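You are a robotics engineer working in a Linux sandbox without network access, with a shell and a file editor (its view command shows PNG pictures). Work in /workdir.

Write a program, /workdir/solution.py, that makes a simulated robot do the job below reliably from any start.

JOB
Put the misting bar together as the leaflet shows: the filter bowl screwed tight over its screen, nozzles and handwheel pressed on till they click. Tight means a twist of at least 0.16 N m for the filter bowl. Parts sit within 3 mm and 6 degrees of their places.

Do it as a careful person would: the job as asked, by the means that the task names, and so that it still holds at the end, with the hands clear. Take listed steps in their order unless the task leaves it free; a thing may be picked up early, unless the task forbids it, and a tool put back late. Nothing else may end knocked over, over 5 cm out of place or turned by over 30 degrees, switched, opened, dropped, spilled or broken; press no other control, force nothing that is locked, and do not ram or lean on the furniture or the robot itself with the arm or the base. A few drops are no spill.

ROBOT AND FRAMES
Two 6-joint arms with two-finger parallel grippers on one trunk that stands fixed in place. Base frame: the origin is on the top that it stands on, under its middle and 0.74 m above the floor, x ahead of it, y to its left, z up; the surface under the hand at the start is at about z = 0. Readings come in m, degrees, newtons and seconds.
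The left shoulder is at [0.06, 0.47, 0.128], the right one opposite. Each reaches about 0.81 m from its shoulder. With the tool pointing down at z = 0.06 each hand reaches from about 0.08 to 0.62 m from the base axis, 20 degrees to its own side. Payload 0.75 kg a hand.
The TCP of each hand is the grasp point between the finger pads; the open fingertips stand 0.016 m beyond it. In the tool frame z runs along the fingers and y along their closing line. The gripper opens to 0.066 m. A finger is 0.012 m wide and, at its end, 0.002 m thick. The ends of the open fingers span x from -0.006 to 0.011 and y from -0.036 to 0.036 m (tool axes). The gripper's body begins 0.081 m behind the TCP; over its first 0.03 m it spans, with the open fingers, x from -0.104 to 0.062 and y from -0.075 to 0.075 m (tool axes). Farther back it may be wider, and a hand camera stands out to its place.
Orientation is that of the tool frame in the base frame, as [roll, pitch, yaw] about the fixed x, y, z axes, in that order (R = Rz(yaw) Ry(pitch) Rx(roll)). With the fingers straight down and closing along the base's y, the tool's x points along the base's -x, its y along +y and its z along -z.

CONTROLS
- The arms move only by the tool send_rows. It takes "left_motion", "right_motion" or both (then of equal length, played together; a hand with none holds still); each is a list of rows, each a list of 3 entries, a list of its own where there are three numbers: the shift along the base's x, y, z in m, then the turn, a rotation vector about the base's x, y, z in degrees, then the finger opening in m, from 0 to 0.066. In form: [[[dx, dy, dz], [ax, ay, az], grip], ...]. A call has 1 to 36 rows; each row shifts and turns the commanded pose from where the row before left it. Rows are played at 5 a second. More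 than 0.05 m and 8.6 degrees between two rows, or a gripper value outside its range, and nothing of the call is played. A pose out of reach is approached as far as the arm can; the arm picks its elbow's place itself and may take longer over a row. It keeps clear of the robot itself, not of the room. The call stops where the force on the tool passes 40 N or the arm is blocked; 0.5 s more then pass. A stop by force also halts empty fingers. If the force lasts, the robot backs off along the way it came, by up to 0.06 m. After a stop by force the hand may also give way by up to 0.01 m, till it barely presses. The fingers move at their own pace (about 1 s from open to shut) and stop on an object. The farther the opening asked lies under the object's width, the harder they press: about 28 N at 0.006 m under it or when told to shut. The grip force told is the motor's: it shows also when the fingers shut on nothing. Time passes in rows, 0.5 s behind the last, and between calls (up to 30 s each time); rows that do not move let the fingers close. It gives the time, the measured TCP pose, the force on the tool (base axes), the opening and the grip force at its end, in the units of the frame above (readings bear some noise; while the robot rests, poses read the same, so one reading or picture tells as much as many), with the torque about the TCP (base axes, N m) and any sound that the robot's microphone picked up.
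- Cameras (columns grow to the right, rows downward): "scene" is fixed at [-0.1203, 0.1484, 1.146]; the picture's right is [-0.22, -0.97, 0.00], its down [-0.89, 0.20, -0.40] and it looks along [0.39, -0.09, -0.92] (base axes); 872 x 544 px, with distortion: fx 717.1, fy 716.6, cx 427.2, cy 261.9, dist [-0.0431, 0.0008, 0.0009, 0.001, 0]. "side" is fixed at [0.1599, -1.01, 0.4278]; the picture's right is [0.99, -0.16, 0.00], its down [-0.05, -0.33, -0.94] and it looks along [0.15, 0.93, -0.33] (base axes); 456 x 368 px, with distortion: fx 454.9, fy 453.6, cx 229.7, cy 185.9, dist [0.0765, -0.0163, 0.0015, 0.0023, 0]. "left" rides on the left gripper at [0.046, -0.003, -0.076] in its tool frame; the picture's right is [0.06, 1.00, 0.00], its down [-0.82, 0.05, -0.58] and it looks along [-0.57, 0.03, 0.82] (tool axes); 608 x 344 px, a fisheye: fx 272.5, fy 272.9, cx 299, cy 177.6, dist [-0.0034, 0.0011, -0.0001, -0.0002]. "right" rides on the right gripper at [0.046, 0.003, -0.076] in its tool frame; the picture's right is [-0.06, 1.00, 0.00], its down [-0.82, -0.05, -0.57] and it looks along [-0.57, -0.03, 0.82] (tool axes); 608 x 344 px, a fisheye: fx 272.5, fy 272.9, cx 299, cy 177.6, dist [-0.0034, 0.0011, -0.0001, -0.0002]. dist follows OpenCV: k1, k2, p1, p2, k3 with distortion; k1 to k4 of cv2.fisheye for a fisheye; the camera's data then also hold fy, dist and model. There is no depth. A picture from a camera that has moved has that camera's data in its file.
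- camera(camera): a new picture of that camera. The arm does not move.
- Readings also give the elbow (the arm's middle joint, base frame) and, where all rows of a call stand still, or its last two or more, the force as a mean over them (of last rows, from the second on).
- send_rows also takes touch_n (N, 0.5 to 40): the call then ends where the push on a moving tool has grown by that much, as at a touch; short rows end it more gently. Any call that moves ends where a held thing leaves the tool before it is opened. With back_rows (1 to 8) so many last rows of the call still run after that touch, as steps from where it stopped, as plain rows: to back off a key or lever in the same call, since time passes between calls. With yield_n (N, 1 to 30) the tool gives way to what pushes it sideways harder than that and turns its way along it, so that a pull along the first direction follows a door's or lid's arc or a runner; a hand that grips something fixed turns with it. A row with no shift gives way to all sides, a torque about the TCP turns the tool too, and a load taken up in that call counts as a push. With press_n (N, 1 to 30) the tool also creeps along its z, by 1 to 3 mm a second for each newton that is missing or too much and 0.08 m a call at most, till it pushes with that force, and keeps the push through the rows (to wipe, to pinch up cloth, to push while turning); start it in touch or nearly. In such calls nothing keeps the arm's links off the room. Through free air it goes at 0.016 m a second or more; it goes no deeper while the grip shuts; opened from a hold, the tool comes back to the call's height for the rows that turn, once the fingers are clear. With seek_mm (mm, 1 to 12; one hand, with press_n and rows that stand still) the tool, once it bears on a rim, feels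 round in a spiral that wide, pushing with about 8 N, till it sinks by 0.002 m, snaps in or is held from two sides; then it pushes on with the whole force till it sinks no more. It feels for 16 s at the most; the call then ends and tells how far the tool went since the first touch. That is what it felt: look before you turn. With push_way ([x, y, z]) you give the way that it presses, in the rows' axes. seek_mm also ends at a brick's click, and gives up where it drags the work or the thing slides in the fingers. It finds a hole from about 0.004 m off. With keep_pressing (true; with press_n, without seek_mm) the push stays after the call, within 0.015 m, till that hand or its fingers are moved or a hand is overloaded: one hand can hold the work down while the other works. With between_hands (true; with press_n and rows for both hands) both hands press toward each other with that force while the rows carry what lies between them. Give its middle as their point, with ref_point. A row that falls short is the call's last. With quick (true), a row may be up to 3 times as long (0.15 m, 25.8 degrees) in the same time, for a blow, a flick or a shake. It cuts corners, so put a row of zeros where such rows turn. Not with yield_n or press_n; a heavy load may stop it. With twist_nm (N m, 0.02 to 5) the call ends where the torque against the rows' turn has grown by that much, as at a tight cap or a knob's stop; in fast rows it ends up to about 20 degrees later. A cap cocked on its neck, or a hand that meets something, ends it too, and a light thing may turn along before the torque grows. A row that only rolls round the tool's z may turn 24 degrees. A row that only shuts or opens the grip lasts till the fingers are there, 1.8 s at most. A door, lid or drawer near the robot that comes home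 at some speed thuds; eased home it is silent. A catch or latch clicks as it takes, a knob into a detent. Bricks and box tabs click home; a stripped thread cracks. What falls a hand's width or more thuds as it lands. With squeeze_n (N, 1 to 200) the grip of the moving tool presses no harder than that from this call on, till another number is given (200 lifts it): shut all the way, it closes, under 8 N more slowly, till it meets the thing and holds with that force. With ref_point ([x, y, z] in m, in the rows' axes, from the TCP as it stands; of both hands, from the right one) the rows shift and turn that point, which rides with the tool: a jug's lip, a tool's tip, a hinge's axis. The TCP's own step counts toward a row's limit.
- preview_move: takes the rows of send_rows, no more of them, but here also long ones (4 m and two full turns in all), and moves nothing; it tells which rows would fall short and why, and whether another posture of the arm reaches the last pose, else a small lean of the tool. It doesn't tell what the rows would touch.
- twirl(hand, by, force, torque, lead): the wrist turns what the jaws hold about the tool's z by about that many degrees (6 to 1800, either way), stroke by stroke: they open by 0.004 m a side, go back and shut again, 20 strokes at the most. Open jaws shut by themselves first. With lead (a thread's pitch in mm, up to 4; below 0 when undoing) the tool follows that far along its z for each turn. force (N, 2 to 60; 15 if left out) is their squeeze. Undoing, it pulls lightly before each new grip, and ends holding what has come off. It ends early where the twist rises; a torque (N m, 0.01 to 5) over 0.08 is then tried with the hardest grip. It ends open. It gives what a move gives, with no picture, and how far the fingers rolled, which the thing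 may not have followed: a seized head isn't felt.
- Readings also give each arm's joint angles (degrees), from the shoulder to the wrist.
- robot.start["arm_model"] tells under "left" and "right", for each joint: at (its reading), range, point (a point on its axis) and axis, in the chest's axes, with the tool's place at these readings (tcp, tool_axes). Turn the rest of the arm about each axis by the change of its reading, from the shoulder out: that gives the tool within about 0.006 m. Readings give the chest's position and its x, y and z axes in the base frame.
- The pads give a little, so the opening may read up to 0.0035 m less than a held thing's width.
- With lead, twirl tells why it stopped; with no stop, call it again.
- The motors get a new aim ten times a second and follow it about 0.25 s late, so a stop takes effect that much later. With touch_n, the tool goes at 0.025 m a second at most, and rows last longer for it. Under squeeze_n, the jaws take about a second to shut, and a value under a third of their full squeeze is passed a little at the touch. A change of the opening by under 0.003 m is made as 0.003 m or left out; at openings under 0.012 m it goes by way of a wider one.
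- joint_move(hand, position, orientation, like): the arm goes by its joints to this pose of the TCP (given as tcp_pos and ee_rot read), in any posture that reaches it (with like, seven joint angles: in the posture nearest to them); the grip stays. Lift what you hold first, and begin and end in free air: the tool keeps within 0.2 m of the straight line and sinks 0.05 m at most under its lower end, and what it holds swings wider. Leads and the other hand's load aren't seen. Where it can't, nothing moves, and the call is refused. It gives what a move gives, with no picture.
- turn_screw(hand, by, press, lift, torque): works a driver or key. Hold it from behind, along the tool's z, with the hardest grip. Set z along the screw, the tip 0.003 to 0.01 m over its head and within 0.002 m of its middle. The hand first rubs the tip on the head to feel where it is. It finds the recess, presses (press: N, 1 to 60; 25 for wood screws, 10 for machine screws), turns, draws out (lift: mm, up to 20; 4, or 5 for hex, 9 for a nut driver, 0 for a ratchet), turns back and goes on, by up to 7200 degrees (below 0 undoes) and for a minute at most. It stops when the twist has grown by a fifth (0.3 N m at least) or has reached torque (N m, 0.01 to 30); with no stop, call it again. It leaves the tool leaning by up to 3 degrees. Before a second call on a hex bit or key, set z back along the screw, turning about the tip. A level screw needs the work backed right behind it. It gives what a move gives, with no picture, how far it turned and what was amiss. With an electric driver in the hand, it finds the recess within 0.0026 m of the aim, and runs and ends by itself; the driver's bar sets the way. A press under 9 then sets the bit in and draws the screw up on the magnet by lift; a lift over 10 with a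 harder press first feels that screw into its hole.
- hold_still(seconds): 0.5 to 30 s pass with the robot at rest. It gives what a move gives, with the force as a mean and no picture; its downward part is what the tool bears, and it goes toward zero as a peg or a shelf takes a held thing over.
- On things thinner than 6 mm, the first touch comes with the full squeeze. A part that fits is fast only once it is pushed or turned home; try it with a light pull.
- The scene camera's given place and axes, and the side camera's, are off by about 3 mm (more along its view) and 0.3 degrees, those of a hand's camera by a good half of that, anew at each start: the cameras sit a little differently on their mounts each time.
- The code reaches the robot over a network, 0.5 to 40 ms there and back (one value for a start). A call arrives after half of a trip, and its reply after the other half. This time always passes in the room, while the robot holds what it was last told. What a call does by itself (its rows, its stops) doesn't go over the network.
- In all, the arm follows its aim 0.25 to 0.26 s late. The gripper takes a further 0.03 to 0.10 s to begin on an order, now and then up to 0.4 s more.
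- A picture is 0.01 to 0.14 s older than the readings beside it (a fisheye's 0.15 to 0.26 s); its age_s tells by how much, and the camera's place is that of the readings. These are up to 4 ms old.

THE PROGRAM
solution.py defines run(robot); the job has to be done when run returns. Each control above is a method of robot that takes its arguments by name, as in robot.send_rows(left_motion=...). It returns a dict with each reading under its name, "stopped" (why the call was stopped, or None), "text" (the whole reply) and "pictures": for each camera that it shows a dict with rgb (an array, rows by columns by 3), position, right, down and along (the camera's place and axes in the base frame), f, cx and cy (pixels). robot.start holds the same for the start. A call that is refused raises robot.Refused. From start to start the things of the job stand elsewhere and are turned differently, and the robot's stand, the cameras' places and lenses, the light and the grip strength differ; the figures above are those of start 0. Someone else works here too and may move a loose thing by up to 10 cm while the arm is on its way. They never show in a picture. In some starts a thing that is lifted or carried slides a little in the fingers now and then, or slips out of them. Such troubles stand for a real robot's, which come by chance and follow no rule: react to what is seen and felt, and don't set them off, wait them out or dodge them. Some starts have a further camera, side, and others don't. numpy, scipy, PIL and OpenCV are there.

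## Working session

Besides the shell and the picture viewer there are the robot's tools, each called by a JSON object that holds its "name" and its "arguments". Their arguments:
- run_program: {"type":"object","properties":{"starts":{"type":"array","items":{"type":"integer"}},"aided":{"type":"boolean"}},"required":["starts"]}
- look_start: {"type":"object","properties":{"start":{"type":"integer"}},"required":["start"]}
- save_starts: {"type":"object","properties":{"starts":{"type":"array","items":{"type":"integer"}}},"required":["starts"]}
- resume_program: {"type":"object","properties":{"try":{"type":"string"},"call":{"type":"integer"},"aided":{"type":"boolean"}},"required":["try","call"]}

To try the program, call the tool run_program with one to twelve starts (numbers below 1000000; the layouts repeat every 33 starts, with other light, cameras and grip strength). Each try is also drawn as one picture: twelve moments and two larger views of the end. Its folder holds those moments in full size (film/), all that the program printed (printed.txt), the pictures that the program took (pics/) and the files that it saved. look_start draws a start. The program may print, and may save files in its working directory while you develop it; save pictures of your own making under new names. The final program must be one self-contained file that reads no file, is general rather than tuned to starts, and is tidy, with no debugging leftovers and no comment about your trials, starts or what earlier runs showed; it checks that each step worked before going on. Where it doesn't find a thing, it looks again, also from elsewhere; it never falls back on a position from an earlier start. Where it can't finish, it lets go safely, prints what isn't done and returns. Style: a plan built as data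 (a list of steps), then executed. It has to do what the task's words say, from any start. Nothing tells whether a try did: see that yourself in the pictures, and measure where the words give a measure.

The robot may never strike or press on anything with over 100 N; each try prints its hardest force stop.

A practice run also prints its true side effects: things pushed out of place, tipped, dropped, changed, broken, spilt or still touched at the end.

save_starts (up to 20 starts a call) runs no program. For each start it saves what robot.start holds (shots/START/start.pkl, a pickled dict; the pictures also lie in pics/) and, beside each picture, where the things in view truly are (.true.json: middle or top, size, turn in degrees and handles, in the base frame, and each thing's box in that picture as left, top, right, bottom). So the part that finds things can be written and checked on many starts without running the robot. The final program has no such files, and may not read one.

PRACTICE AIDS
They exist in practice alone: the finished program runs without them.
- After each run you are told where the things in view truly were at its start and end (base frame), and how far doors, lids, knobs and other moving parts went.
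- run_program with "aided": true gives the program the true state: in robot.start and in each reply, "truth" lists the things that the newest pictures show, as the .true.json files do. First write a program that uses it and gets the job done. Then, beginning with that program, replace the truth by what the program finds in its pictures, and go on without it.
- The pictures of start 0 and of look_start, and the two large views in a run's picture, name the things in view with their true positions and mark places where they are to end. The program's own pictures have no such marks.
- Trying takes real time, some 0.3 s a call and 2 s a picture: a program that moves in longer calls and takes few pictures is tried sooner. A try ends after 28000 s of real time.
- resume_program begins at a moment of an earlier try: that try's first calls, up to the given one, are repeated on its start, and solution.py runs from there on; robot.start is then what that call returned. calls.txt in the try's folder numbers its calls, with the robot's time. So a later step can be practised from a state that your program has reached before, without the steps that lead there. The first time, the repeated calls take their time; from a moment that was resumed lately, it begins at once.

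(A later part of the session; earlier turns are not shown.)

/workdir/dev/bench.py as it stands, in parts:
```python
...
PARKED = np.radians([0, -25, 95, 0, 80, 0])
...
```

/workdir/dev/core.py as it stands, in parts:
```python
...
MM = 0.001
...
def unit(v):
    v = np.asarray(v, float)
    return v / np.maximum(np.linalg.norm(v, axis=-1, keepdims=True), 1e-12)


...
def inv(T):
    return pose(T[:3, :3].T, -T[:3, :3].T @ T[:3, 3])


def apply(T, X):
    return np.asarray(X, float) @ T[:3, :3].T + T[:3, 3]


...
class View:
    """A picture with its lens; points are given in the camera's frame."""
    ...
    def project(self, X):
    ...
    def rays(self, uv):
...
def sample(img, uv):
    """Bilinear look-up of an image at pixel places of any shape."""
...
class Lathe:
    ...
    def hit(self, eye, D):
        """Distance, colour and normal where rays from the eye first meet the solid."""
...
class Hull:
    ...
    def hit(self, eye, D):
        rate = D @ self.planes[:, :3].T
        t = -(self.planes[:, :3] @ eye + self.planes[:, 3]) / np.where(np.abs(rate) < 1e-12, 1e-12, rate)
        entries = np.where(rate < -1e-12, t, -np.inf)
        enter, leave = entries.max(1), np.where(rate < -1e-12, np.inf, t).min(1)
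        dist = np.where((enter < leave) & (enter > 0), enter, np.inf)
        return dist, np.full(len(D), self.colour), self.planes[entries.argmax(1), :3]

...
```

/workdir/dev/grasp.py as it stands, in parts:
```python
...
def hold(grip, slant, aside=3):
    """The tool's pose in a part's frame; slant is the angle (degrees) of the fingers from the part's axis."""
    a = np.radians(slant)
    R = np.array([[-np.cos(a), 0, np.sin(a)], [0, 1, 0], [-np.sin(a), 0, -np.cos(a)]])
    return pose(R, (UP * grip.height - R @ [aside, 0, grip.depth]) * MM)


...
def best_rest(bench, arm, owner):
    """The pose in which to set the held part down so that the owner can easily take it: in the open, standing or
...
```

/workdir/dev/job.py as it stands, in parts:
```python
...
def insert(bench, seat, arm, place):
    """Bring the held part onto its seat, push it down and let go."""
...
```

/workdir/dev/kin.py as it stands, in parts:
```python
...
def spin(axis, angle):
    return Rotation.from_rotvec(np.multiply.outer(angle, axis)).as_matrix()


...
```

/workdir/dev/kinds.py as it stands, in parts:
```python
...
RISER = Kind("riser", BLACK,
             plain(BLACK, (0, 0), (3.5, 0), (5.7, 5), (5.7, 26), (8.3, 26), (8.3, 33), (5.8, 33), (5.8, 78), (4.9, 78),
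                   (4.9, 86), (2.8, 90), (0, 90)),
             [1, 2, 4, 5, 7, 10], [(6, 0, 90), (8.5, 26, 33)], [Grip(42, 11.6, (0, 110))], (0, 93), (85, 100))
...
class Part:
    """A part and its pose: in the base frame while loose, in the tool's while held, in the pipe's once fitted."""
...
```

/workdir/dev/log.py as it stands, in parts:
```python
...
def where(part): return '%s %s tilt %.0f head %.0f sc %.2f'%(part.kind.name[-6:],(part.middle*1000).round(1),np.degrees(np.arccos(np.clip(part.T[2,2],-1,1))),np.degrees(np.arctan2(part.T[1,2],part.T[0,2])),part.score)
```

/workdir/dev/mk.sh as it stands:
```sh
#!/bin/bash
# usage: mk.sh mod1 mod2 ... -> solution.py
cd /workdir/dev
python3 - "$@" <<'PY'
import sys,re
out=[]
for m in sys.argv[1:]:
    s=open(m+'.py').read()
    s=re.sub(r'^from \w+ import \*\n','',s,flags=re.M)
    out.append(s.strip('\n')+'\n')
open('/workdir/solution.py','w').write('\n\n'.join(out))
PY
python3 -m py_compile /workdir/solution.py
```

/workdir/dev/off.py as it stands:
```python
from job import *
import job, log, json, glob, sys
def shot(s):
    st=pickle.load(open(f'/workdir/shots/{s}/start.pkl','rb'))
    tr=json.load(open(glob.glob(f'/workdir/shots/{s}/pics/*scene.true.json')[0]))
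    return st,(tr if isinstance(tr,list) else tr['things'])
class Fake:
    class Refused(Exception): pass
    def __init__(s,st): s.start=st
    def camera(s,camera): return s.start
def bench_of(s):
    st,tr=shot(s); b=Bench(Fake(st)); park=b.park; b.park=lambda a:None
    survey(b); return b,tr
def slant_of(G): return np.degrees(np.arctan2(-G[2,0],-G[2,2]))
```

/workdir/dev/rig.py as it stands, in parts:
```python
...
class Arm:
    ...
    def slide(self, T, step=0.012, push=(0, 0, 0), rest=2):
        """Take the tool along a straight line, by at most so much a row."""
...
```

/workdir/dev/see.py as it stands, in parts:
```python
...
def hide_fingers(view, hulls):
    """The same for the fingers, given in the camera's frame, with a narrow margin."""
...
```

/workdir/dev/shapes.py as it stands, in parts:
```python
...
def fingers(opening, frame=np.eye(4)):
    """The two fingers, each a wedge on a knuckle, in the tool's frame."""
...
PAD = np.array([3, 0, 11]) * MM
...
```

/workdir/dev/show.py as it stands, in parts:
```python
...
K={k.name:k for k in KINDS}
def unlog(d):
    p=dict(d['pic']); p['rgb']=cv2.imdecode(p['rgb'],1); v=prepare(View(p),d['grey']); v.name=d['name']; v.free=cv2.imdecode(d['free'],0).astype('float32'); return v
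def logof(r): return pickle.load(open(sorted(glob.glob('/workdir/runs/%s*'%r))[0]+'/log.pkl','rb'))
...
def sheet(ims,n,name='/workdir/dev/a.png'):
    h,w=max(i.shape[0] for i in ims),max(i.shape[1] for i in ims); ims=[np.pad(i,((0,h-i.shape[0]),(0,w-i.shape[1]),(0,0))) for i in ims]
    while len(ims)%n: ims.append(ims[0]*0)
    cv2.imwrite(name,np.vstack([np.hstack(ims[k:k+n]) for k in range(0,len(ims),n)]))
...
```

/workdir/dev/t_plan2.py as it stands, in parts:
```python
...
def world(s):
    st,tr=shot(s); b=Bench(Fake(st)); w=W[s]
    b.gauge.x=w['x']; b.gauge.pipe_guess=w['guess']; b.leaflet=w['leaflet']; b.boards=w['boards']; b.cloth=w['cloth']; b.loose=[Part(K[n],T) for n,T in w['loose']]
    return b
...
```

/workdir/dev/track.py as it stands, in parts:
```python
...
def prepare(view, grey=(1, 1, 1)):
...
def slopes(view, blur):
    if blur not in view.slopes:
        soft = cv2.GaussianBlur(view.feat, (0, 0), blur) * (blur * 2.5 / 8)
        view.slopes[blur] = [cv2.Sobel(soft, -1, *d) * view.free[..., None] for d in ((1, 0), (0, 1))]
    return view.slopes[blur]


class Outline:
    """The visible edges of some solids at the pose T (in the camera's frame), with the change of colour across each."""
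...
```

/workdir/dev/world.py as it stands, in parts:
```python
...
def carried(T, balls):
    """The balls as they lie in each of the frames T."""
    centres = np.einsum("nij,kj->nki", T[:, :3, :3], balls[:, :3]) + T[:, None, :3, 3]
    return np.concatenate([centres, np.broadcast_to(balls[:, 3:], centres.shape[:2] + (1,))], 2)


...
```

```bash
cd /workdir/dev && ./mk.sh core log track shapes kin world rig kinds see bench look grasp job wrap && python3 - <<'E'
from t_plan2 import *
b=world(0); arm=b.arms[1]
for a in b.arms: a.wanted=a.read=PARKED.copy()
for slant in (0,-45,60):
    arm.held=Part(RISER,inv(hold(RISER.grips[0],slant)))
    t0=time.time(); print(where(Part(RISER,best_rest(b,arm,arm))),time.time()-t0)
E
```

```text
riser [160.  -60.   25.5] tilt 60 head -140 sc 1.00 0.3237113952636719
riser [160.  -60.    7.7] tilt 93 head -140 sc 1.00 0.2154076099395752
riser [160.  -60.    7.7] tilt 93 head -80 sc 1.00 0.16847610473632812
```

{"name": "run_program", "arguments": {"starts": [3,34,37,39,52,53]}}

```text
start 3: the program ran to its end; ended at 1430 s after 745 calls; force stops 1, the hardest at 44 N; side effects: none; picture: runs/021_start3/film.png
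truly, at the start (base frame, m): misting pipe middle [0.247, 0.008, 0.04], turned -105.0 degrees; black riser middle [0.385, -0.237, 0.053], turned -90.0 degrees; black riser middle [0.385, -0.289, 0.053], turned -90.0 degrees; black riser middle [0.385, -0.341, 0.053], turned -90.0 degrees; black riser middle [0.385, -0.393, 0.053], turned -90.0 degrees; filter screen middle [0.362, 0.269, 0.037], turned -94.0 degrees; orange mist nozzle middle [0.565, -0.265, 0.01], turned 158.0 degrees; orange mist nozzle middle [0.477, -0.451, 0.01], turned -166.0 degrees; orange mist nozzle middle [0.308, -0.432, 0.012], turned -152.0 degrees; orange mist nozzle middle [0.163, -0.303, 0.01], turned 98.0 degrees; filter bowl middle [0.368, 0.364, 0.04], turned 176.0 degrees; red handwheel middle [0.19, 0.234, 0.014], turned 91.0 degrees; parts board middle [0.326, 0.336, 0.004], turned -94.0 degrees; parts board middle [0.34, -0.315, 0.012], turned -90.0 degrees; seed cloth middle [0.276, -0.501, 0.024], its own corners [[0.177, -0.481, 0.014], [0.251, -0.509, 0.001], [0.369, -0.518, 0.001], [0.269, -0.46, 0.038]], 14% lying open
truly, at the end (base frame, m): misting pipe middle [0.247, 0.008, 0.04], turned -105.0 degrees; black riser middle [0.21, -0.13, 0.092], turned -54.0 degrees; black riser middle [0.222, -0.084, 0.092], turned -106.0 degrees; black riser middle [0.227, -0.057, 0.104], turned -106.0 degrees; black riser middle [0.247, 0.009, 0.092], turned -115.0 degrees; filter screen middle [0.263, 0.068, 0.086], turned -138.0 degrees; orange mist nozzle middle [0.134, 0.055, 0.01], turned 69.0 degrees; orange mist nozzle middle [0.245, 0.011, 0.142], turned -20.0 degrees; orange mist nozzle middle [0.345, -0.075, 0.01], turned -166.0 degrees; orange mist nozzle middle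 [0.125, 0.344, 0.01], turned 106.0 degrees; filter bowl middle [0.263, 0.068, 0.088], turned 103.0 degrees; red handwheel middle [0.279, 0.128, 0.08], turned 40.0 degrees; seed cloth middle [0.276, -0.501, 0.024], its own corners [[0.177, -0.481, 0.014], [0.251, -0.509, 0.001], [0.369, -0.518, 0.001], [0.269, -0.46, 0.038]], 14% lying open; parts board middle [0.338, -0.317, 0.012], turned -90.0 degrees
Stopped: nozzle 2 is not on its seat. Not done: press nozzle 2 on; press nozzle 3 on; press nozzle 4 on; check the finished bar; draw the hands back.

start 34: the program ran to its end; ended at 946 s after 504 calls; force stops 0; side effects: none; picture: runs/021_start34/film.png
truly, at the start (base frame, m): misting pipe middle [0.279, -0.005, 0.04], turned -92.0 degrees; black riser middle [0.385, -0.237, 0.053], turned -90.0 degrees; black riser middle [0.385, -0.289, 0.053], turned -90.0 degrees; black riser middle [0.385, -0.341, 0.053], turned -90.0 degrees; black riser middle [0.385, -0.393, 0.053], turned -90.0 degrees; filter screen middle [0.36, 0.265, 0.037], turned -84.0 degrees; orange mist nozzle middle [0.453, -0.25, 0.013], turned -18.0 degrees; orange mist nozzle middle [0.243, -0.268, 0.018], turned -122.0 degrees; orange mist nozzle middle [0.404, -0.146, 0.01], turned 111.0 degrees; orange mist nozzle middle [0.213, -0.417, 0.01], turned -156.0 degrees; filter bowl middle [0.35, 0.36, 0.04], turned -174.0 degrees; red handwheel middle [0.238, 0.279, 0.022], turned -161.0 degrees; seed cloth middle [0.277, -0.5, 0.024], its own corners [[0.178, -0.481, 0.014], [0.252, -0.509, 0.001], [0.369, -0.518, 0.001], [0.269, -0.46, 0.038]], 14% lying open; parts board middle [0.34, -0.315, 0.012], turned -90.0 degrees; parts board middle [0.314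, 0.326, 0.004], turned -84.0 degrees
truly, at the end (base frame, m): misting pipe middle [0.279, -0.005, 0.04], turned -92.0 degrees; black riser middle [0.276, -0.101, 0.092], turned -92.0 degrees; black riser middle [0.275, -0.149, 0.092], turned -41.0 degrees; black riser middle [0.278, -0.053, 0.092], turned -92.0 degrees; black riser middle [0.279, -0.004, 0.092], turned -111.0 degrees; filter screen middle [0.281, 0.057, 0.085], turned -116.0 degrees; orange mist nozzle middle [0.275, -0.149, 0.142], turned 69.0 degrees; orange mist nozzle middle [0.278, -0.053, 0.142], turned -171.0 degrees; orange mist nozzle middle [0.279, -0.003, 0.142], turned -22.0 degrees; orange mist nozzle middle [0.275, -0.101, 0.142], turned -67.0 degrees; filter bowl middle [0.281, 0.057, 0.088], turned 157.0 degrees; red handwheel middle [0.283, 0.119, 0.08], turned -171.0 degrees; seed cloth middle [0.277, -0.5, 0.024], its own corners [[0.178, -0.481, 0.014], [0.252, -0.509, 0.001], [0.369, -0.518, 0.001], [0.269, -0.46, 0.038]], 14% lying open; parts board middle [0.314, 0.326, 0.004], turned -84.0 degrees; parts board middle [0.338, -0.316, 0.012], turned -90.0 degrees
The misting bar is put together.

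start 37: the program ran to its end; ended at 1388 s after 706 calls; force stops 1, the hardest at 40 N; side effects: none; picture: runs/021_start37/film.png
truly, at the start (base frame, m): misting pipe middle [0.24, 0.01, 0.04], turned -82.0 degrees; black riser middle [0.41, -0.242, 0.053], turned -91.0 degrees; black riser middle [0.408, -0.294, 0.053], turned -91.0 degrees; black riser middle [0.407, -0.346, 0.053], turned -91.0 degrees; black riser middle [0.406, -0.398, 0.053], turned -91.0 degrees; filter screen middle [0.343, 0.267, 0.037], turned -97.0 degrees; orange mist nozzle middle [0.13, -0.344, 0.01], turned -112.0 degrees; orange mist nozzle middle [0.462, -0.318, 0.018], turned -1.0 degrees; orange mist nozzle middle [0.342, -0.075, 0.01], turned 131.0 degrees; orange mist nozzle middle [0.37, -0.174, 0.01], turned 34.0 degrees; filter bowl middle [0.354, 0.361, 0.04], turned 173.0 degrees; red handwheel middle [0.388, 0.43, 0.022], turned 159.0 degrees; seed cloth middle [0.277, -0.5, 0.024], its own corners [[0.178, -0.481, 0.014], [0.252, -0.509, 0.001], [0.369, -0.518, 0.001], [0.269, -0.46, 0.038]], 14% lying open; parts board middle [0.363, -0.319, 0.012], turned -91.0 degrees; parts board middle [0.311, 0.336, 0.004], turned -97.0 degrees
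truly, at the end (base frame, m): misting pipe middle [0.24, 0.01, 0.04], turned -82.0 degrees; black riser middle [0.247, -0.037, 0.092], turned -80.0 degrees; black riser middle [0.192, -0.135, 0.013], turned 26.0 degrees; black riser middle [0.261, -0.132, 0.092], turned -25.0 degrees; black riser middle [0.24, 0.01, 0.092], turned -104.0 degrees; filter screen middle [0.231, 0.072, 0.086], turned -118.0 degrees; orange mist nozzle middle [0.24, 0.01, 0.142], turned -151.0 degrees; orange mist nozzle middle [0.462, -0.317, 0.018], turned 89.0 degrees; orange mist nozzle middle [0.247, -0.037, 0.142], turned -159.0 degrees; orange mist nozzle middle [0.213, -0.086, 0.02], turned 178.0 degrees; filter bowl middle [0.231, 0.072, 0.088], turned 124.0 degrees; red handwheel middle [0.222, 0.133, 0.08], turned 47.0 degrees; seed cloth middle [0.277, -0.5, 0.024], its own corners [[0.178, -0.481, 0.014], [0.252, -0.509, 0.001], [0.369, -0.518, 0.001], [0.269, -0.46, 0.038]], 14% lying open; parts board middle [0.364, -0.319, 0.012], turned -92.0 degrees; parts board middle [0.311, 0.336, 0.004], turned -97.0 degrees
Stopped: nozzle 3 is not on its seat. Not done: press nozzle 3 on; press nozzle 4 on; check the finished bar; draw the hands back.

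start 39: the program ran to its end; ended at 924 s after 497 calls; force stops 0; side effects: none; picture: runs/021_start39/film.png
truly, at the start (base frame, m): misting pipe middle [0.249, -0.001, 0.04], turned -82.0 degrees; black riser middle [0.385, -0.237, 0.053], turned -90.0 degrees; black riser middle [0.385, -0.289, 0.053], turned -90.0 degrees; black riser middle [0.385, -0.341, 0.053], turned -90.0 degrees; black riser middle [0.385, -0.393, 0.053], turned -90.0 degrees; filter screen middle [0.38, 0.265, 0.037], turned -90.0 degrees; orange mist nozzle middle [0.415, -0.469, 0.01], turned 131.0 degrees; orange mist nozzle middle [0.196, -0.245, 0.01], turned -45.0 degrees; orange mist nozzle middle [0.424, -0.234, 0.018], turned -41.0 degrees; orange mist nozzle middle [0.124, -0.319, 0.01], turned -131.0 degrees; filter bowl middle [0.38, 0.36, 0.04], turned 180.0 degrees; red handwheel middle [0.143, 0.257, 0.014], turned -151.0 degrees; parts board middle [0.34, -0.315, 0.012], turned -90.0 degrees; parts board middle [0.34, 0.33, 0.004], turned -90.0 degrees; seed cloth middle [0.276, -0.501, 0.024], its own corners [[0.177, -0.481, 0.014], [0.251, -0.509, 0.001], [0.369, -0.518, 0.001], [0.269, -0.46, 0.038]], 14% lying open; leaflet middle [0.53, 0.005, 0.133], turned -90.0 degrees
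truly, at the end (base frame, m): misting pipe middle [0.249, -0.001, 0.04], turned -82.0 degrees; black riser middle [0.267, -0.144, 0.092], turned -32.0 degrees; black riser middle [0.261, -0.096, 0.092], turned -82.0 degrees; black riser middle [0.255, -0.048, 0.092], turned -83.0 degrees; black riser middle [0.248, -0.001, 0.092], turned -103.0 degrees; filter screen middle [0.24, 0.06, 0.085], turned -121.0 degrees; orange mist nozzle middle [0.248, 0.0, 0.142], turned -96.0 degrees; orange mist nozzle middle [0.254, -0.047, 0.142], turned -172.0 degrees; orange mist nozzle middle [0.261, -0.096, 0.142], turned -35.0 degrees; orange mist nozzle middle [0.267, -0.144, 0.142], turned 178.0 degrees; filter bowl middle [0.24, 0.061, 0.088], turned 93.0 degrees; red handwheel middle [0.232, 0.122, 0.08], turned 157.0 degrees; seed cloth middle [0.276, -0.501, 0.024], its own corners [[0.177, -0.481, 0.014], [0.251, -0.509, 0.001], [0.369, -0.518, 0.001], [0.269, -0.46, 0.038]], 14% lying open; parts board middle [0.34, 0.33, 0.004], turned -90.0 degrees; parts board middle [0.333, -0.317, 0.012], turned -89.0 degrees
The misting bar is put together.

start 52: the program ran to its end; ended at 427 s after 179 calls; force stops 0; side effects: none; picture: runs/021_start52/film.png
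truly, at the start (base frame, m): misting pipe middle [0.291, 0.016, 0.04], turned -101.0 degrees; black riser middle [0.435, -0.237, 0.053], turned -90.0 degrees; black riser middle [0.435, -0.289, 0.053], turned -90.0 degrees; black riser middle [0.435, -0.341, 0.053], turned -90.0 degrees; black riser middle [0.435, -0.393, 0.053], turned -90.0 degrees; filter screen middle [0.418, 0.271, 0.037], turned -90.0 degrees; orange mist nozzle middle [0.555, -0.353, 0.01], turned -78.0 degrees; orange mist nozzle middle [0.495, -0.234, 0.012], turned 43.0 degrees; orange mist nozzle middle [0.433, -0.075, 0.01], turned 89.0 degrees; orange mist nozzle middle [0.519, -0.344, 0.01], turned -131.0 degrees; filter bowl middle [0.418, 0.366, 0.04], turned -180.0 degrees; red handwheel middle [0.37, 0.496, 0.014], turned -102.0 degrees; parts board middle [0.378, 0.336, 0.004], turned -90.0 degrees; parts board middle [0.39, -0.315, 0.012], turned -90.0 degrees; seed cloth middle [0.327, -0.5, 0.024], its own corners [[0.228, -0.481, 0.014], [0.302, -0.509, 0.001], [0.419, -0.518, 0.001], [0.319, -0.46, 0.038]], 14% lying open
truly, at the end (base frame, m): misting pipe middle [0.291, 0.016, 0.04], turned -101.0 degrees; black riser middle [0.435, -0.237, 0.053], turned -90.0 degrees; black riser middle [0.435, -0.289, 0.053], turned -90.0 degrees; black riser middle [0.435, -0.341, 0.053], turned -90.0 degrees; black riser middle [0.435, -0.393, 0.053], turned -90.0 degrees; filter screen middle [0.418, 0.271, 0.037], turned -90.0 degrees; orange mist nozzle middle [0.555, -0.353, 0.01], turned -78.0 degrees; orange mist nozzle middle [0.495, -0.234, 0.012], turned 43.0 degrees; orange mist nozzle middle [0.433, -0.075, 0.01], turned 89.0 degrees; orange mist nozzle middle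 [0.519, -0.344, 0.01], turned -131.0 degrees; filter bowl middle [0.418, 0.366, 0.04], turned -180.0 degrees; red handwheel middle [0.443, 0.508, 0.014], turned 157.0 degrees; seed cloth middle [0.327, -0.5, 0.024], its own corners [[0.228, -0.481, 0.014], [0.302, -0.509, 0.001], [0.419, -0.518, 0.001], [0.319, -0.46, 0.038]], 14% lying open; parts board middle [0.378, 0.336, 0.004], turned -90.0 degrees; parts board middle [0.39, -0.315, 0.012], turned -90.0 degrees
Stopped: the fingers did not close on the handwheel as they should. Not done: press the handwheel on; put the screen into the filter head; put the bowl over the screen; screw the bowl tight; push riser 1 into its socket; push riser 2 into its socket; push riser 3 into its socket; push riser 4 into its socket; press nozzle 1 on; press nozzle 2 on; press nozzle 3 on; press nozzle 4 on; check the finished bar; draw the hands back.

start 53: the program ran to its end; ended at 1053 s after 563 calls; force stops 0; side effects: none; picture: runs/021_start53/film.png
truly, at the start (base frame, m): misting pipe middle [0.29, 0.013, 0.04], turned -99.0 degrees; black riser middle [0.385, -0.237, 0.053], turned -90.0 degrees; black riser middle [0.385, -0.289, 0.053], turned -90.0 degrees; black riser middle [0.385, -0.341, 0.053], turned -90.0 degrees; black riser middle [0.385, -0.393, 0.053], turned -90.0 degrees; filter screen middle [0.369, 0.27, 0.037], turned -90.0 degrees; orange mist nozzle middle [0.344, -0.229, 0.018], turned -44.0 degrees; orange mist nozzle middle [0.433, -0.233, 0.018], turned 174.0 degrees; orange mist nozzle middle [0.514, -0.371, 0.01], turned 118.0 degrees; orange mist nozzle middle [0.346, -0.445, 0.01], turned -107.0 degrees; filter bowl middle [0.369, 0.365, 0.04], turned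 180.0 degrees; red handwheel middle [0.571, 0.325, 0.014], turned -16.0 degrees; parts board middle [0.34, -0.315, 0.012], turned -90.0 degrees; seed cloth middle [0.276, -0.5, 0.024], its own corners [[0.177, -0.481, 0.014], [0.251, -0.509, 0.001], [0.369, -0.518, 0.001], [0.269, -0.46, 0.038]], 14% lying open; parts board middle [0.329, 0.335, 0.004], turned -90.0 degrees; leaflet middle [0.53, 0.005, 0.133], turned -90.0 degrees
truly, at the end (base frame, m): misting pipe middle [0.29, 0.013, 0.04], turned -99.0 degrees; black riser middle [0.268, -0.129, 0.092], turned -40.0 degrees; black riser middle [0.275, -0.081, 0.092], turned -99.0 degrees; black riser middle [0.282, -0.034, 0.092], turned -99.0 degrees; black riser middle [0.289, 0.014, 0.092], turned -118.0 degrees; filter screen middle [0.299, 0.075, 0.086], turned -129.0 degrees; orange mist nozzle middle [0.283, -0.034, 0.142], turned -41.0 degrees; orange mist nozzle middle [0.275, -0.081, 0.142], turned -41.0 degrees; orange mist nozzle middle [0.287, 0.014, 0.142], turned -27.0 degrees; orange mist nozzle middle [0.268, -0.128, 0.142], turned 6.0 degrees; filter bowl middle [0.299, 0.075, 0.088], turned 130.0 degrees; red handwheel middle [0.308, 0.136, 0.08], turned -74.0 degrees; seed cloth middle [0.276, -0.5, 0.024], its own corners [[0.177, -0.481, 0.014], [0.251, -0.509, 0.001], [0.369, -0.518, 0.001], [0.269, -0.46, 0.037]], 14% lying open; parts board middle [0.329, 0.335, 0.004], turned -90.0 degrees; parts board middle [0.338, -0.317, 0.012], turned -90.0 degrees
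The misting bar is put together.
```

```bash
cd /workdir/runs && for s in 3 34 37 39 52 53; do echo "== $s"; grep -E "TROUBLE|SLID|set down|Error" 021_start$s/out.txt | cut -c1-110; done; echo; sed -n '/press the handwheel on 0/,/press the handwheel on 2/p' 021_start52/out.txt | cut -c1-170 | grep -v "  riser\|  nozzle\|  screen\|  r bowl"
```

```text
== 3
 114 TROUBLE stopped in row 8 (left hand): the held thing left the tool; the commanded pose is now the measure
 256 TROUBLE the filter bowl is not where it was
 299     SLID
 301     SLID
 542     SLID
 713     SLID
 766 TROUBLE nozzle 1 is not on its seat
 859     SLID
 863     SLID
 865     SLID
 946     SLID
 946 TROUBLE the pipe is not where it was
1004 TROUBLE nozzle 2 is not on its seat
1063 TROUBLE the fingers did not close on the nozzle as they should
1108 TROUBLE the nozzle is not where it was
1213 TROUBLE nozzle 2 does not go onto its seat
1220   set down nozzle [ 540. -380.   15.] tilt 0 head 0 sc 1.00
1306 TROUBLE nozzle 2 is not on its seat
1367     SLID
1367 TROUBLE the pipe is not where it was
1423 TROUBLE nozzle 2 is not on its seat
== 34
 205 TROUBLE the filter bowl is not where it was
 681 TROUBLE the nozzle cannot be reached
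 765 TROUBLE the fingers did not close on the nozzle as they should
 780 TROUBLE the nozzle cannot be reached
 857 TROUBLE the nozzle cannot be reached
 907     SLID
== 37
 486 TROUBLE the fingers did not close on the riser as they should
 525 TROUBLE the fingers did not close on the riser as they should
 619 TROUBLE the fingers did not close on the riser as they should
 671     SLID
 719 TROUBLE the fingers did not close on the riser as they should
 964 TROUBLE the nozzle has slipped
1016 TROUBLE stopped in row 7 (right hand): the force on the tool passed its limit at 40 N (the readings are f
1017 TROUBLE there is no free way for the left arm
1020 TROUBLE stopped in row 8 (left hand): the arm was blocked (hand on the other arm); the commanded pose is 
1024 TROUBLE stopped in row 10 (left hand): the arm was blocked (hand on the other arm); the commanded pose is
1109     SLID
1154 TROUBLE nozzle 3 is not on its seat
1281 TROUBLE nozzle 3 is not on its seat
1381 TROUBLE nozzle 3 is not on its seat
== 39
 807     SLID
== 52
 110 TROUBLE the fingers did not close on the handwheel as they should
 156 TROUBLE the fingers did not close on the handwheel as they should
 201 TROUBLE the fingers did not close on the handwheel as they should
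 248 TROUBLE the fingers did not close on the handwheel as they should
 293 TROUBLE the fingers did not close on the handwheel as they should
 337 TROUBLE the fingers did not close on the handwheel as they should
 374 TROUBLE the handwheel is not where it was
 420 TROUBLE the fingers did not close on the handwheel as they should
== 53
 668     SLID
 715 TROUBLE nozzle 1 is not on its seat
 795     SLID

  74 STEP press the handwheel on 0 (real 101 s)
  89   stock left #14
  89       dwheel [357.3 497.3  16.2] tilt 57 head -91 sc 0.67
  89   grasp dwheel [357.3 497.3  16.2] tilt 57 head -91 sc 0.67 left 3.31 slant -45 57.0
  99     pre dwheel [364.3 495.6  15.8] tilt 63 head -89 sc 0.67 0.36 [ 7.07 -1.73 -0.4 ] #15
 100     pre dwheel [366.1 495.4  15.4] tilt 66 head -91 sc 0.67 0.41 [ 1.79 -0.22 -0.44] #16
 105     at grasp miss [1.67 1.04 0.32] F [ 0.63 -0.02  0.9 ] open 57.0 0.0
 107     shut miss [ 1.08  1.38 -1.03] F [ 0.74 -0.33  0.28] open 0.0 22.6
 110 TROUBLE the fingers did not close on the handwheel as they should
 110 STEP press the handwheel on 1 (real 124 s)
 118     pipe scene 0.84 306 [ 0.02 -0.01 -0.   -0.08  0.14 -0.1 ] #17
 118   stock scene #18
 118       dwheel [426.  515.9  13.5] tilt 0 head 42 sc 0.94
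 133   stock left #19
 133       dwheel [418.9 520.3  16. ] tilt 58 head -89 sc 0.67
 133   grasp dwheel [418.9 520.3  16. ] tilt 58 head -89 sc 0.67 left 1.64 slant -45 57.0
 145     pre dwheel [427.1 518.9  15.5] tilt 63 head -88 sc 0.67 0.42 [ 8.18 -1.36 -0.5 ] #20
 147     pre dwheel [427.8 519.1  15.1] tilt 66 head -88 sc 0.67 0.46 [ 0.68  0.14 -0.38] #21
 151     at grasp miss [ 0.15 -0.06  1.1 ] F [ 0.22 -0.26  0.68] open 57.0 0.1
 153     shut miss [-0.41  0.16 -0.02] F [ 0.11 -0.39  1.12] open 0.0 22.8
 156 TROUBLE the fingers did not close on the handwheel as they should
 156 STEP press the handwheel on 2 (real 166 s)
```

```bash
cd /workdir/dev && python3 show.py 021_start52 14,15,19,20 190; grep -E "dwheel" ../runs/021_start52/out.txt | head -4
```

```text
   8       dwheel [371.3 497.4  13.5] tilt 0 head 65 sc 0.98
  74       dwheel [365.4 493.   13.5] tilt 0 head 61 sc 0.98
  74 STEP press the handwheel on 0 (real 101 s)
  89       dwheel [357.3 497.3  16.2] tilt 57 head -91 sc 0.67
```

View /workdir/dev/a.png

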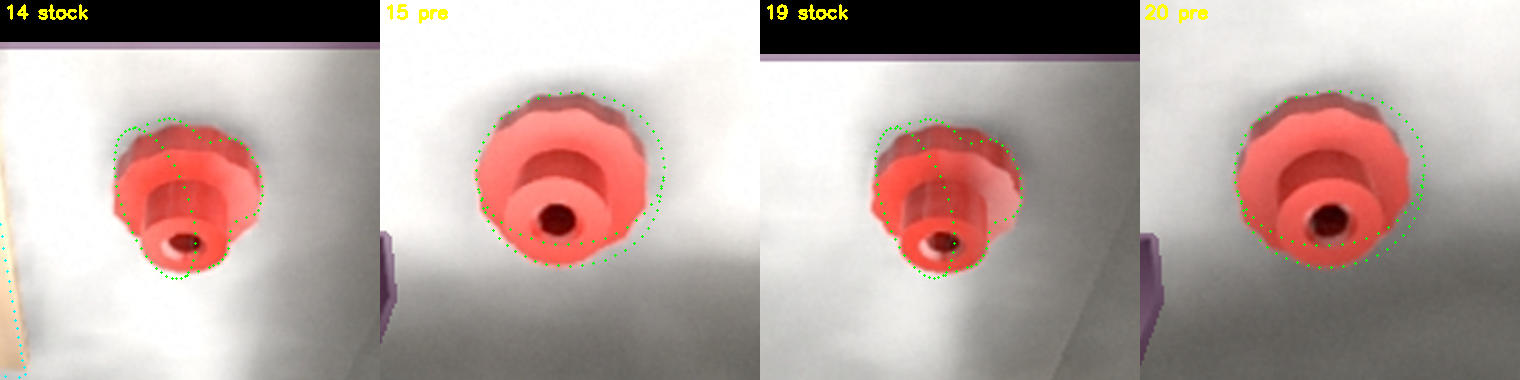

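```bash
cd /workdir/runs && for s in 3 37 34 39 53; do echo "== $s"; grep -E " held | ref |SLID" 021_start$s/out.txt | sed -E 's/ +/ /g; s/, /,/g' | awk '/ ref /{r=$3" "$NF; next} /SLID/{printf " SLID"; next} {printf "\n%s ref %s %s %s", $1, r, $3, $4; r="-"}' | sed -E 's/\[-?[0-9.]+,(-?[0-9.]+),-?[0-9.]+,(-?[0-9.]+),-?[0-9.]+,(-?[0-9.]+)\]/\1°,\2,\3/g; s/[][()]/ /g' | awk -v s=$s 's==3 || s==37 || /SLID/'; echo; done | cut -c1-110
```

```text
== 3

114 ref 0.63 #16 stopped in
171 ref 0.66 #21   0.65,-0.0°,0.4,0.4 , 0.64,0.5°,0.3,0.6   #23
224 ref 0.56 #29   0.49,1.5°,-0.4,-0.8 , 0.52,0.7°,-0.4,-0.7   #31
299 ref 0.75 #43   0.62,-0.5°,-0.1,-0.0 , 0.78,-13.6°,-0.4,-2.4   #45 SLID
301 ref -   0.47,-1.7°,0.6,-1.0 , 0.76,13.5°,0.6,2.6   #47 SLID
303 ref -   0.63,0.6°,-0.3,0.1 , 0.65,0.7°,-0.3,0.1   #49
481 ref 0.46 #58   0.52,1.4°,0.0,-0.6 , 0.61,13.4°,-5.0,12.0   #60
542 ref 0.42 #66   0.45,-0.0°,-0.1,-0.0 , 0.59,10.9°,-4.5,13.5   #68 SLID
544 ref -   0.4,-1.2°,-1.2,-0.6 , 0.47,-6.6°,1.6,-2.0   #71
599 ref 0.55 #77   0.46,0.9°,-1.0,-0.3 , 0.46,14.9°,-4.9,10.7   #79
653 ref 0.52 #85   0.4,-0.0°,-0.6,-0.2 , 0.47,12.1°,-3.0,9.7   #87
713 ref 0.91 #93   0.48,1.2°,0.7,-0.6 , 0.66,25.7°,-4.3,1.9   #95 SLID
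716 ref -   0.8,0.6°,0.1,-0.1 , 0.84,0.8°,0.3,-0.4   #97
835 ref 0.86 #116   0.46,1.0°,0.0,-0.2 , 0.47,-13.8°,-2.6,3.1   #118
859 ref -   0.24,1.0°,0.9,0.1 , 0.56,50.6°,-1.9,-1.1   #121 SLID
863 ref -   0.53,0.0°,-0.1,-0.1 , 0.68,16.0°,-11.2,15.6   #123 SLID
865 ref -   0.64,-0.0°,-0.2,0.9 , 0.79,-10.2°,-0.1,6.3   #125 SLID
867 ref -   0.8,-0.5°,0.0,0.2 , 0.83,-0.0°,-0.0,0.1   #127
946 ref 0.94 #135   0.59,0.0°,-0.1,-0.7 , 0.73,26.8°,-4.1,-0.5   #137 SLID
966 ref -   0.81,0.2°,-0.0,0.0 , 0.81,-0.3°,-0.2,0.0   #143
1167 ref 0.7 #188   0.51,6.2°,-0.4,1.1 , 0.54,7.0°,-1.1,2.0   #190
1185 ref -   0.5,6.6°,0.9,-0.6 , 0.53,7.0°,-0.8,1.6   #193
1200 ref -   0.51,6.6°,0.8,-0.4 , 0.54,6.9°,-0.8,1.6   #196
1231 ref -   0.7,5.0°,-1.2,1.8 , 0.72,6.4°,-1.2,2.1   #201
1271 ref 0.99 #204   0.93,-0.0°,-0.7,-0.7 , 0.94,-0.1°,-0.6,-0.8   #206
1367 ref 0.66 #230   0.64,-0.4°,0.6,-1.7 , 0.79,25.5°,-2.9,-2.1   #232 SLID
1388 ref -   0.8,-0.4°,-0.0,-0.4 , 0.82,-0.5°,0.4,-1.2   #238

== 37

115 ref 0.62 #16   0.6,-2.7°,-0.6,-2.0 , 0.6,-3.2°,-0.5,-2.1   #18
176 ref 0.55 #24   0.5,-0.5°,0.3,-1.6 , 0.53,-18.7°,2.3,-2.7   #26
235 ref 0.66 #34   0.58,-0.4°,0.1,-0.9 , 0.61,-0.4°,0.2,-1.0   #36
432 ref 0.44 #47   0.45,1.3°,-0.9,-0.8 , 0.47,-2.8°,1.4,-5.5   #49
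567 ref 0.42 #63   0.42,0.7°,-0.8,-0.4 , 0.48,12.5°,-4.5,8.5   #65
671 ref 0.0 #75   0.0,3.1°,-1.6,-1.0 , 0.77,-2.7°,-0.6,-1.2   #77 SLID
761 ref 0.36 #87   0.4,2.0°,-0.3,-0.7 , 0.47,2.8°,5.2,-4.5   #89
814 ref 0.8 #95   0.53,1.0°,-0.5,-0.2 , 0.53,1.1°,-0.4,-0.2   #97
890 ref 0.71 #103   0.42,-0.5°,-0.4,-1.7 , 0.53,-11.7°,-2.3,-0.3   #105
946 ref 0.8 #111   0.6,2.0°,-0.1,-0.7 , 0.61,2.3°,-0.1,-0.8   #113
983 ref -   0.02,-0.3°,-0.3,-0.2 , 0.34,40.5°,-10.7,-15.5   #118
1092 ref 0.71 #131   0.62,2.0°,0.1,-0.8 , 0.67,27.4°,-4.2,1.3   #133
1109 ref -   0.33,-1.0°,1.8,0.9 , 0.52,25.0°,5.4,-9.3   #136 SLID
1112 ref -   0.69,2.7°,0.3,0.4 , 0.7,3.3°,-3.6,6.8   #139
1215 ref 0.7 #160   0.68,1.4°,0.9,-2.6 , 0.72,1.9°,1.4,-3.3   #162
1243 ref -   0.75,1.3°,1.0,-2.6 , 0.77,1.8°,1.4,-3.2   #166
1341 ref 0.62 #188   0.67,0.3°,-0.0,-1.1 , 0.68,0.5°,0.1,-1.3   #190

== 34
907 ref 0.83 #120   0.37,-3.6°,-0.7,-1.1 , 0.78,-8.8°,-1.9,-0.1   #122 SLID

== 39
807 ref 0.66 #96   0.37,-1.0°,0.5,-0.0 , 0.78,-14.2°,-1.8,-2.9   #98 SLID

== 53
668 ref 0.94 #81   0.49,0.5°,0.3,-0.7 , 0.65,24.0°,-3.9,0.2   #83 SLID
795 ref -   0.09,-0.7°,-0.1,-0.5 , 0.56,-54.7°,2.3,-6.6   #111 SLID
```

```bash
cd /workdir/dev && cat > crops.py <<'E'
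from show import *
ims=[]
for spec in sys.argv[2:]:
    r,idx=spec.split(':'); L=logof(r)
    for i in map(int,idx.split(',')):
        d=L[i]; v=unlog(d); im=(255*(v.rgb[:,:,::-1]/255.)**.65).astype('uint8'); s=1.6
        im=cv2.resize(im,None,fx=s,fy=s,interpolation=cv2.INTER_CUBIC); B=inv(d['cam'])
        for n,T in d['things'][:1]:
            v.free[:]=1; e=Outline(v,K[n].solids,B@T,pitch=5)
            for u,w in (v.project(apply(B@T,e.P))+.5)*s-.5: cv2.circle(im,(int(round(u)),int(round(w))),0,(0,255,0),-1)
        im=im[int(40*s):int(int(sys.argv[1])*s),int(240*s):int(360*s)].copy(); cv2.putText(im,'%s %d %s'%(r[9:],i,d['tag']),(4,14),0,.5,(0,255,255),1); ims.append(im)
sheet(ims,8)
E
python3 crops.py 210 021_start3:93,94,95,116,118,135,137,230,232 021_start37:103,105,131,133 021_start34:120,122 021_start39:96,98 021_start53:81,83 021_start3:43,44,45,47,49
```

```text
(no output)
```

View /workdir/dev/a.png

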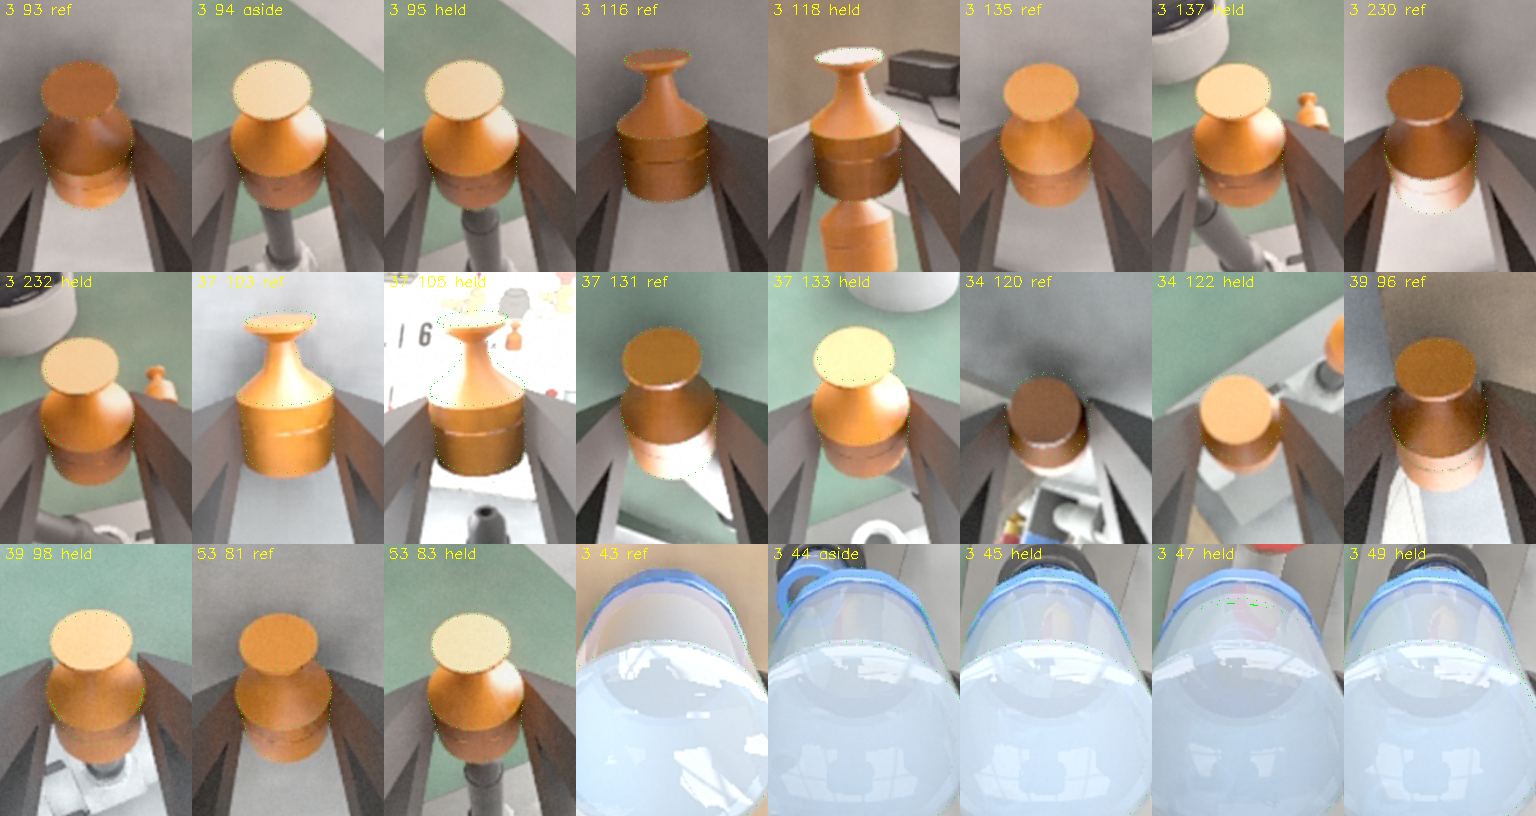

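```bash
cd /workdir/dev && cat > marks.py <<'E'
from see import *


def thin_edges(view):
    """The picture's edges, one pixel wide, and the direction across each pixel's strongest change of colour."""
    gx, gy = slopes(view, 0.8)
    channel = (gx * gx + gy * gy).argmax(2)[..., None]
    gx, gy = (np.take_along_axis(g, channel, 2)[..., 0] for g in (gx, gy))
    return cv2.Canny(np.int16(gx * 1000), np.int16(gy * 1000), 60, 120, L2gradient=True) > 0, np.arctan2(gy, gx)


def pivoted(slides):
    """Poses in the tool's frame that turn about the pads' middle and shift along them; a row is (turn, x, z)."""
    T = np.tile(np.eye(4), (len(slides), 1, 1))
    T[:, :3, :3] = spin([0, 1, 0], slides[:, 0])
    T[:, :3, 3] = PAD - T[:, :3, :3] @ PAD + np.insert(slides[:, 1:], 1, 0, axis=1)
    return T


class Marks:
    """The edges of a held part, at the pose T in the hand, as they showed right after the grasp. Later pictures tell
    by them whether it has slid between the pads."""

    SPREAD = np.array([np.radians(10), 4 * MM, 4 * MM])

    def __init__(self, view, mount, kind, T):
        self.mount, self.T = mount, T
        seen = inv(mount) @ T
        eye = inv(seen)[:3, 3]
        P, D = kind.solids[0].edges(eye, 0.3 * MM)
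        visible = kind.solids[0].hit(eye, unit(P - eye))[0] > np.linalg.norm(P - eye, axis=1) - MM
        X, ahead = apply(seen, P[visible]), apply(seen, (P + D * 1e-4)[visible])
        uv = view.project(X)
        along = unit(view.project(ahead) - uv)
        edges, across = thin_edges(view)
        pixels, across = np.argwhere(edges)[:, ::-1], across[edges]
        apart = np.linalg.norm(pixels[:, None] - uv, axis=2) + 5 * np.abs(np.c_[np.cos(across), np.sin(across)] @ along.T)
        near = apart.min(1) < 4.5
        depth = np.linalg.norm(X[apart[near].argmin(1)], axis=1, keepdims=True)
        self.points = apply(mount, view.rays(pixels[near]) * depth)
        self.bins = np.round(across[near] / np.pi * 8).astype(int) % 8
        self.weights = 0.3 + np.abs(np.sin(across[near]))

    def follow(self, view):
        """How well a picture agrees with the part as grasped and with the best slide, and the pose after that slide."""
        edges, across = thin_edges(view)
        maps = [cv2.distanceTransform(np.uint8(~edges | (np.abs(np.sin(across - k * np.pi / 8)) > 0.4)), cv2.DIST_L2, 5)
                for k in range(8)]
        maps = np.vstack(np.pad(maps, ((0, 0), (1, 1), (1, 1)), constant_values=99)) 

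        def agreement(Z, blur, skip=1):
            T = inv(self.mount) @ pivoted(Z * self.SPREAD)
            uv = view.project(np.einsum("nij,kj->nki", T[:, :3, :3], self.points[::skip]) + T[:, None, :3, 3])
            uv = np.clip(uv + 1, 0, [view.w + 1, view.h + 1]) + np.outer(self.bins[::skip], [0, view.h + 2])
            fits = np.exp(-0.5 * (sample(maps, uv) / blur) ** 2)
            return fits @ self.weights[::skip] / self.weights[::skip].sum() - 0.008 * (Z ** 2).sum(1)

        rng, skip = np.random.default_rng(0), 1 + len(self.points) // 120
        Z = rng.standard_normal((6000, 3)) * 1.2
        for blur, step in ((4, 0.25), (3, 0.15), (2, 0.08), (1.5, 0.05), (1.2, 0.03), (1.2, 0.015)):
            best = Z[np.argsort(-agreement(Z, blur, skip))[:40]]
            strides = best[rng.integers(40, size=800)] - best[rng.integers(40, size=800)]
            Z = np.vstack([best, np.repeat(best, 20, 0) + 0.4 * strides + rng.standard_normal((800, 3)) * step])
        scores = agreement(Z, 1.2)
        self.z=Z[scores.argmax()]*self.SPREAD  #dbg
        return agreement(np.zeros((1, 3)), 1.2)[0], scores.max(), pivoted(Z[[scores.argmax()]] * self.SPREAD)[0] @ self.T
E
cat > t_marks.py <<'E'
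from show import *
from marks import *
def mk(d):
    p=dict(d['pic']); p['rgb']=cv2.imdecode(p['rgb'],1); v=prepare(View(p),d['grey']); v.name=d['name']
    hide_fingers(v,fingers(d['opening'][v.name],inv(d['mount']))); return v
def inhand(d): return d['mount']@inv(d['cam'])@d['things'][0][1]
def marks_of(d): return Marks(mk(d),d['mount'],K[d['things'][0][0]],inhand(d))
if __name__=='__main__':
  for r in sys.argv[1:]:
    L=logof(r); line=r[4:]
    for i,d in enumerate(L):
        if d['tag']=='ref': M=marks_of(d); line+='\n %d %s n%d:'%(i,d['things'][0][0][-6:],len(M.points))
        if d['tag']=='held':
            t0=time.time(); a,b,T=M.follow(mk(d)); z=M.z*[57.3,1e3,1e3]
            line+=' %.2f/%.2f'%(a,b)+(' #%d[%.0f° %.1f %.1f]'%(i,*z) if b-a>.03 else '')
    print(line,time.time()-t0)
E
export OMP_NUM_THREADS=1 OPENBLAS_NUM_THREADS=1; python3 t_marks.py 021_start3 021_start34 > p0.txt 2>&1 & python3 t_marks.py 021_start37 021_start53 021_start39; wait; cat p0.txt
```

```text
start37
 16 dwheel n333: 0.63/0.74 #18[-1° 0.4 -1.6]
 24 screen n833: 0.89/0.89
 34 r bowl n459: 0.67/0.69
 47 riser n167: 0.58/0.64 #49[-1° -0.4 0.2]
 63 riser n172: 0.48/0.45
 75 riser n157: 0.65/0.66
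 87 riser n218: 0.33/0.41 #89[23° -5.2 0.0]
 95 nozzle n332: 0.71/0.73
 103 nozzle n334: 0.50/0.50
 111 nozzle n319: 0.73/0.73 0.02/0.14 #118[9° -13.5 -5.2]
 120 nozzle n78:
 131 nozzle n265: 0.73/0.81 #133[2° 0.5 -0.5] 0.02/0.56 #136[2° 7.3 -7.0] 0.06/0.57 #139[6° 8.1 -8.6]
 160 nozzle n288: 0.78/0.80 0.73/0.75
 188 nozzle n331: 0.63/0.64 0.32891225814819336
start53
 16 dwheel n354: 0.86/0.87
 24 screen n843: 0.87/0.88 0.79/0.87 #28[1° -0.1 0.1]
 36 r bowl n486: 0.54/0.61 #38[-1° 0.5 -2.4]
 49 riser n227: 0.64/0.66
 57 riser n314: 0.78/0.79
 65 riser n290: 0.76/0.77
 73 riser n265: 0.60/0.66 #75[-1° -0.3 -0.3]
 81 nozzle n315: 0.88/0.90 0.84/0.86
 106 nozzle n205: 0.68/0.71 #108[-1° 0.2 -0.7] 0.15/0.36 #111[21° 2.9 2.1] 0.09/0.32 #114[15° 0.2 7.8]
 120 nozzle n267: 0.80/0.85 #122[2° 0.7 -1.0]
 129 nozzle n207: 0.88/0.90
 140 nozzle n362: 0.70/0.71 0.24120187759399414
start39
 16 dwheel n335: 0.92/0.93
 24 screen n869: 0.93/0.93
 37 r bowl n539: 0.57/0.62 #39[-0° 0.0 2.1]
 48 riser n181: 0.49/0.53 #50[-0° -0.4 -0.0]
 56 riser n233: 0.62/0.67 #58[-1° -0.1 -0.5]
 64 riser n327: 0.59/0.64 #66[2° 1.8 0.1]
 72 riser n172: 0.60/0.61
 80 nozzle n353: 0.77/0.79
 88 nozzle n275: 0.80/0.85 #90[1° 0.5 -0.8]
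 96 nozzle n194: 0.63/0.71 #98[-4° -0.8 -0.2] 0.71/0.73
 112 nozzle n357: 0.80/0.80 0.3041243553161621
start3
 16 dwheel n410:
 21 dwheel n325: 0.89/0.90
 29 screen n831: 0.88/0.88
 43 r bowl n707: 0.63/0.65 0.48/0.48 0.51/0.54
 58 riser n239: 0.62/0.65
 66 riser n266: 0.64/0.66 0.70/0.73 #71[-0° -0.6 0.4]
 77 riser n176: 0.59/0.66 #79[-2° 0.3 -1.4]
 85 riser n254: 0.55/0.59 #87[-3° 1.1 -2.4]
 93 nozzle n286: 0.78/0.81 0.82/0.83
 116 nozzle n361: 0.70/0.81 #118[2° 0.2 0.4] 0.10/0.35 #121[11° -7.6 -6.1] 0.13/0.22 #123[-16° -5.9 6.6] 0.12/0.18 #125[-26° -4.6 5.4] 0.12/0.22 #127[-27° -4.4 4.6]
 135 nozzle n323: 0.86/0.90 #137[-1° -0.4 0.4] 0.85/0.89 #143[-1° -0.3 0.3]
 188 nozzle n293: 0.64/0.65 0.58/0.59 0.60/0.57 0.75/0.79 #201[-0° -0.5 0.5]
 204 nozzle n283: 0.76/0.78
 230 nozzle n282: 0.71/0.73 0.66/0.71 #238[-0° 0.6 -1.2] 0.3045840263366699
start34
 16 dwheel n417: 0.83/0.83
 24 screen n588: 0.82/0.82
 38 r bowl n323: 0.82/0.85 #40[1° -0.4 1.4]
 51 riser n245: 0.56/0.58
 59 riser n264: 0.60/0.67 #61[-0° -1.3 0.9]
 67 riser n212: 0.61/0.70 #69[-1° -0.8 0.0]
 75 riser n180: 0.50/0.57 #77[-1° -0.9 0.1]
 83 nozzle n306: 0.83/0.84
 94 nozzle n323: 0.68/0.71 #96[-0° -0.6 1.2]
 109 nozzle n274: 0.73/0.76
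 120 nozzle n189: 0.51/0.59 #122[2° 1.6 -2.1] 0.63/0.65 0.2572596073150635
```

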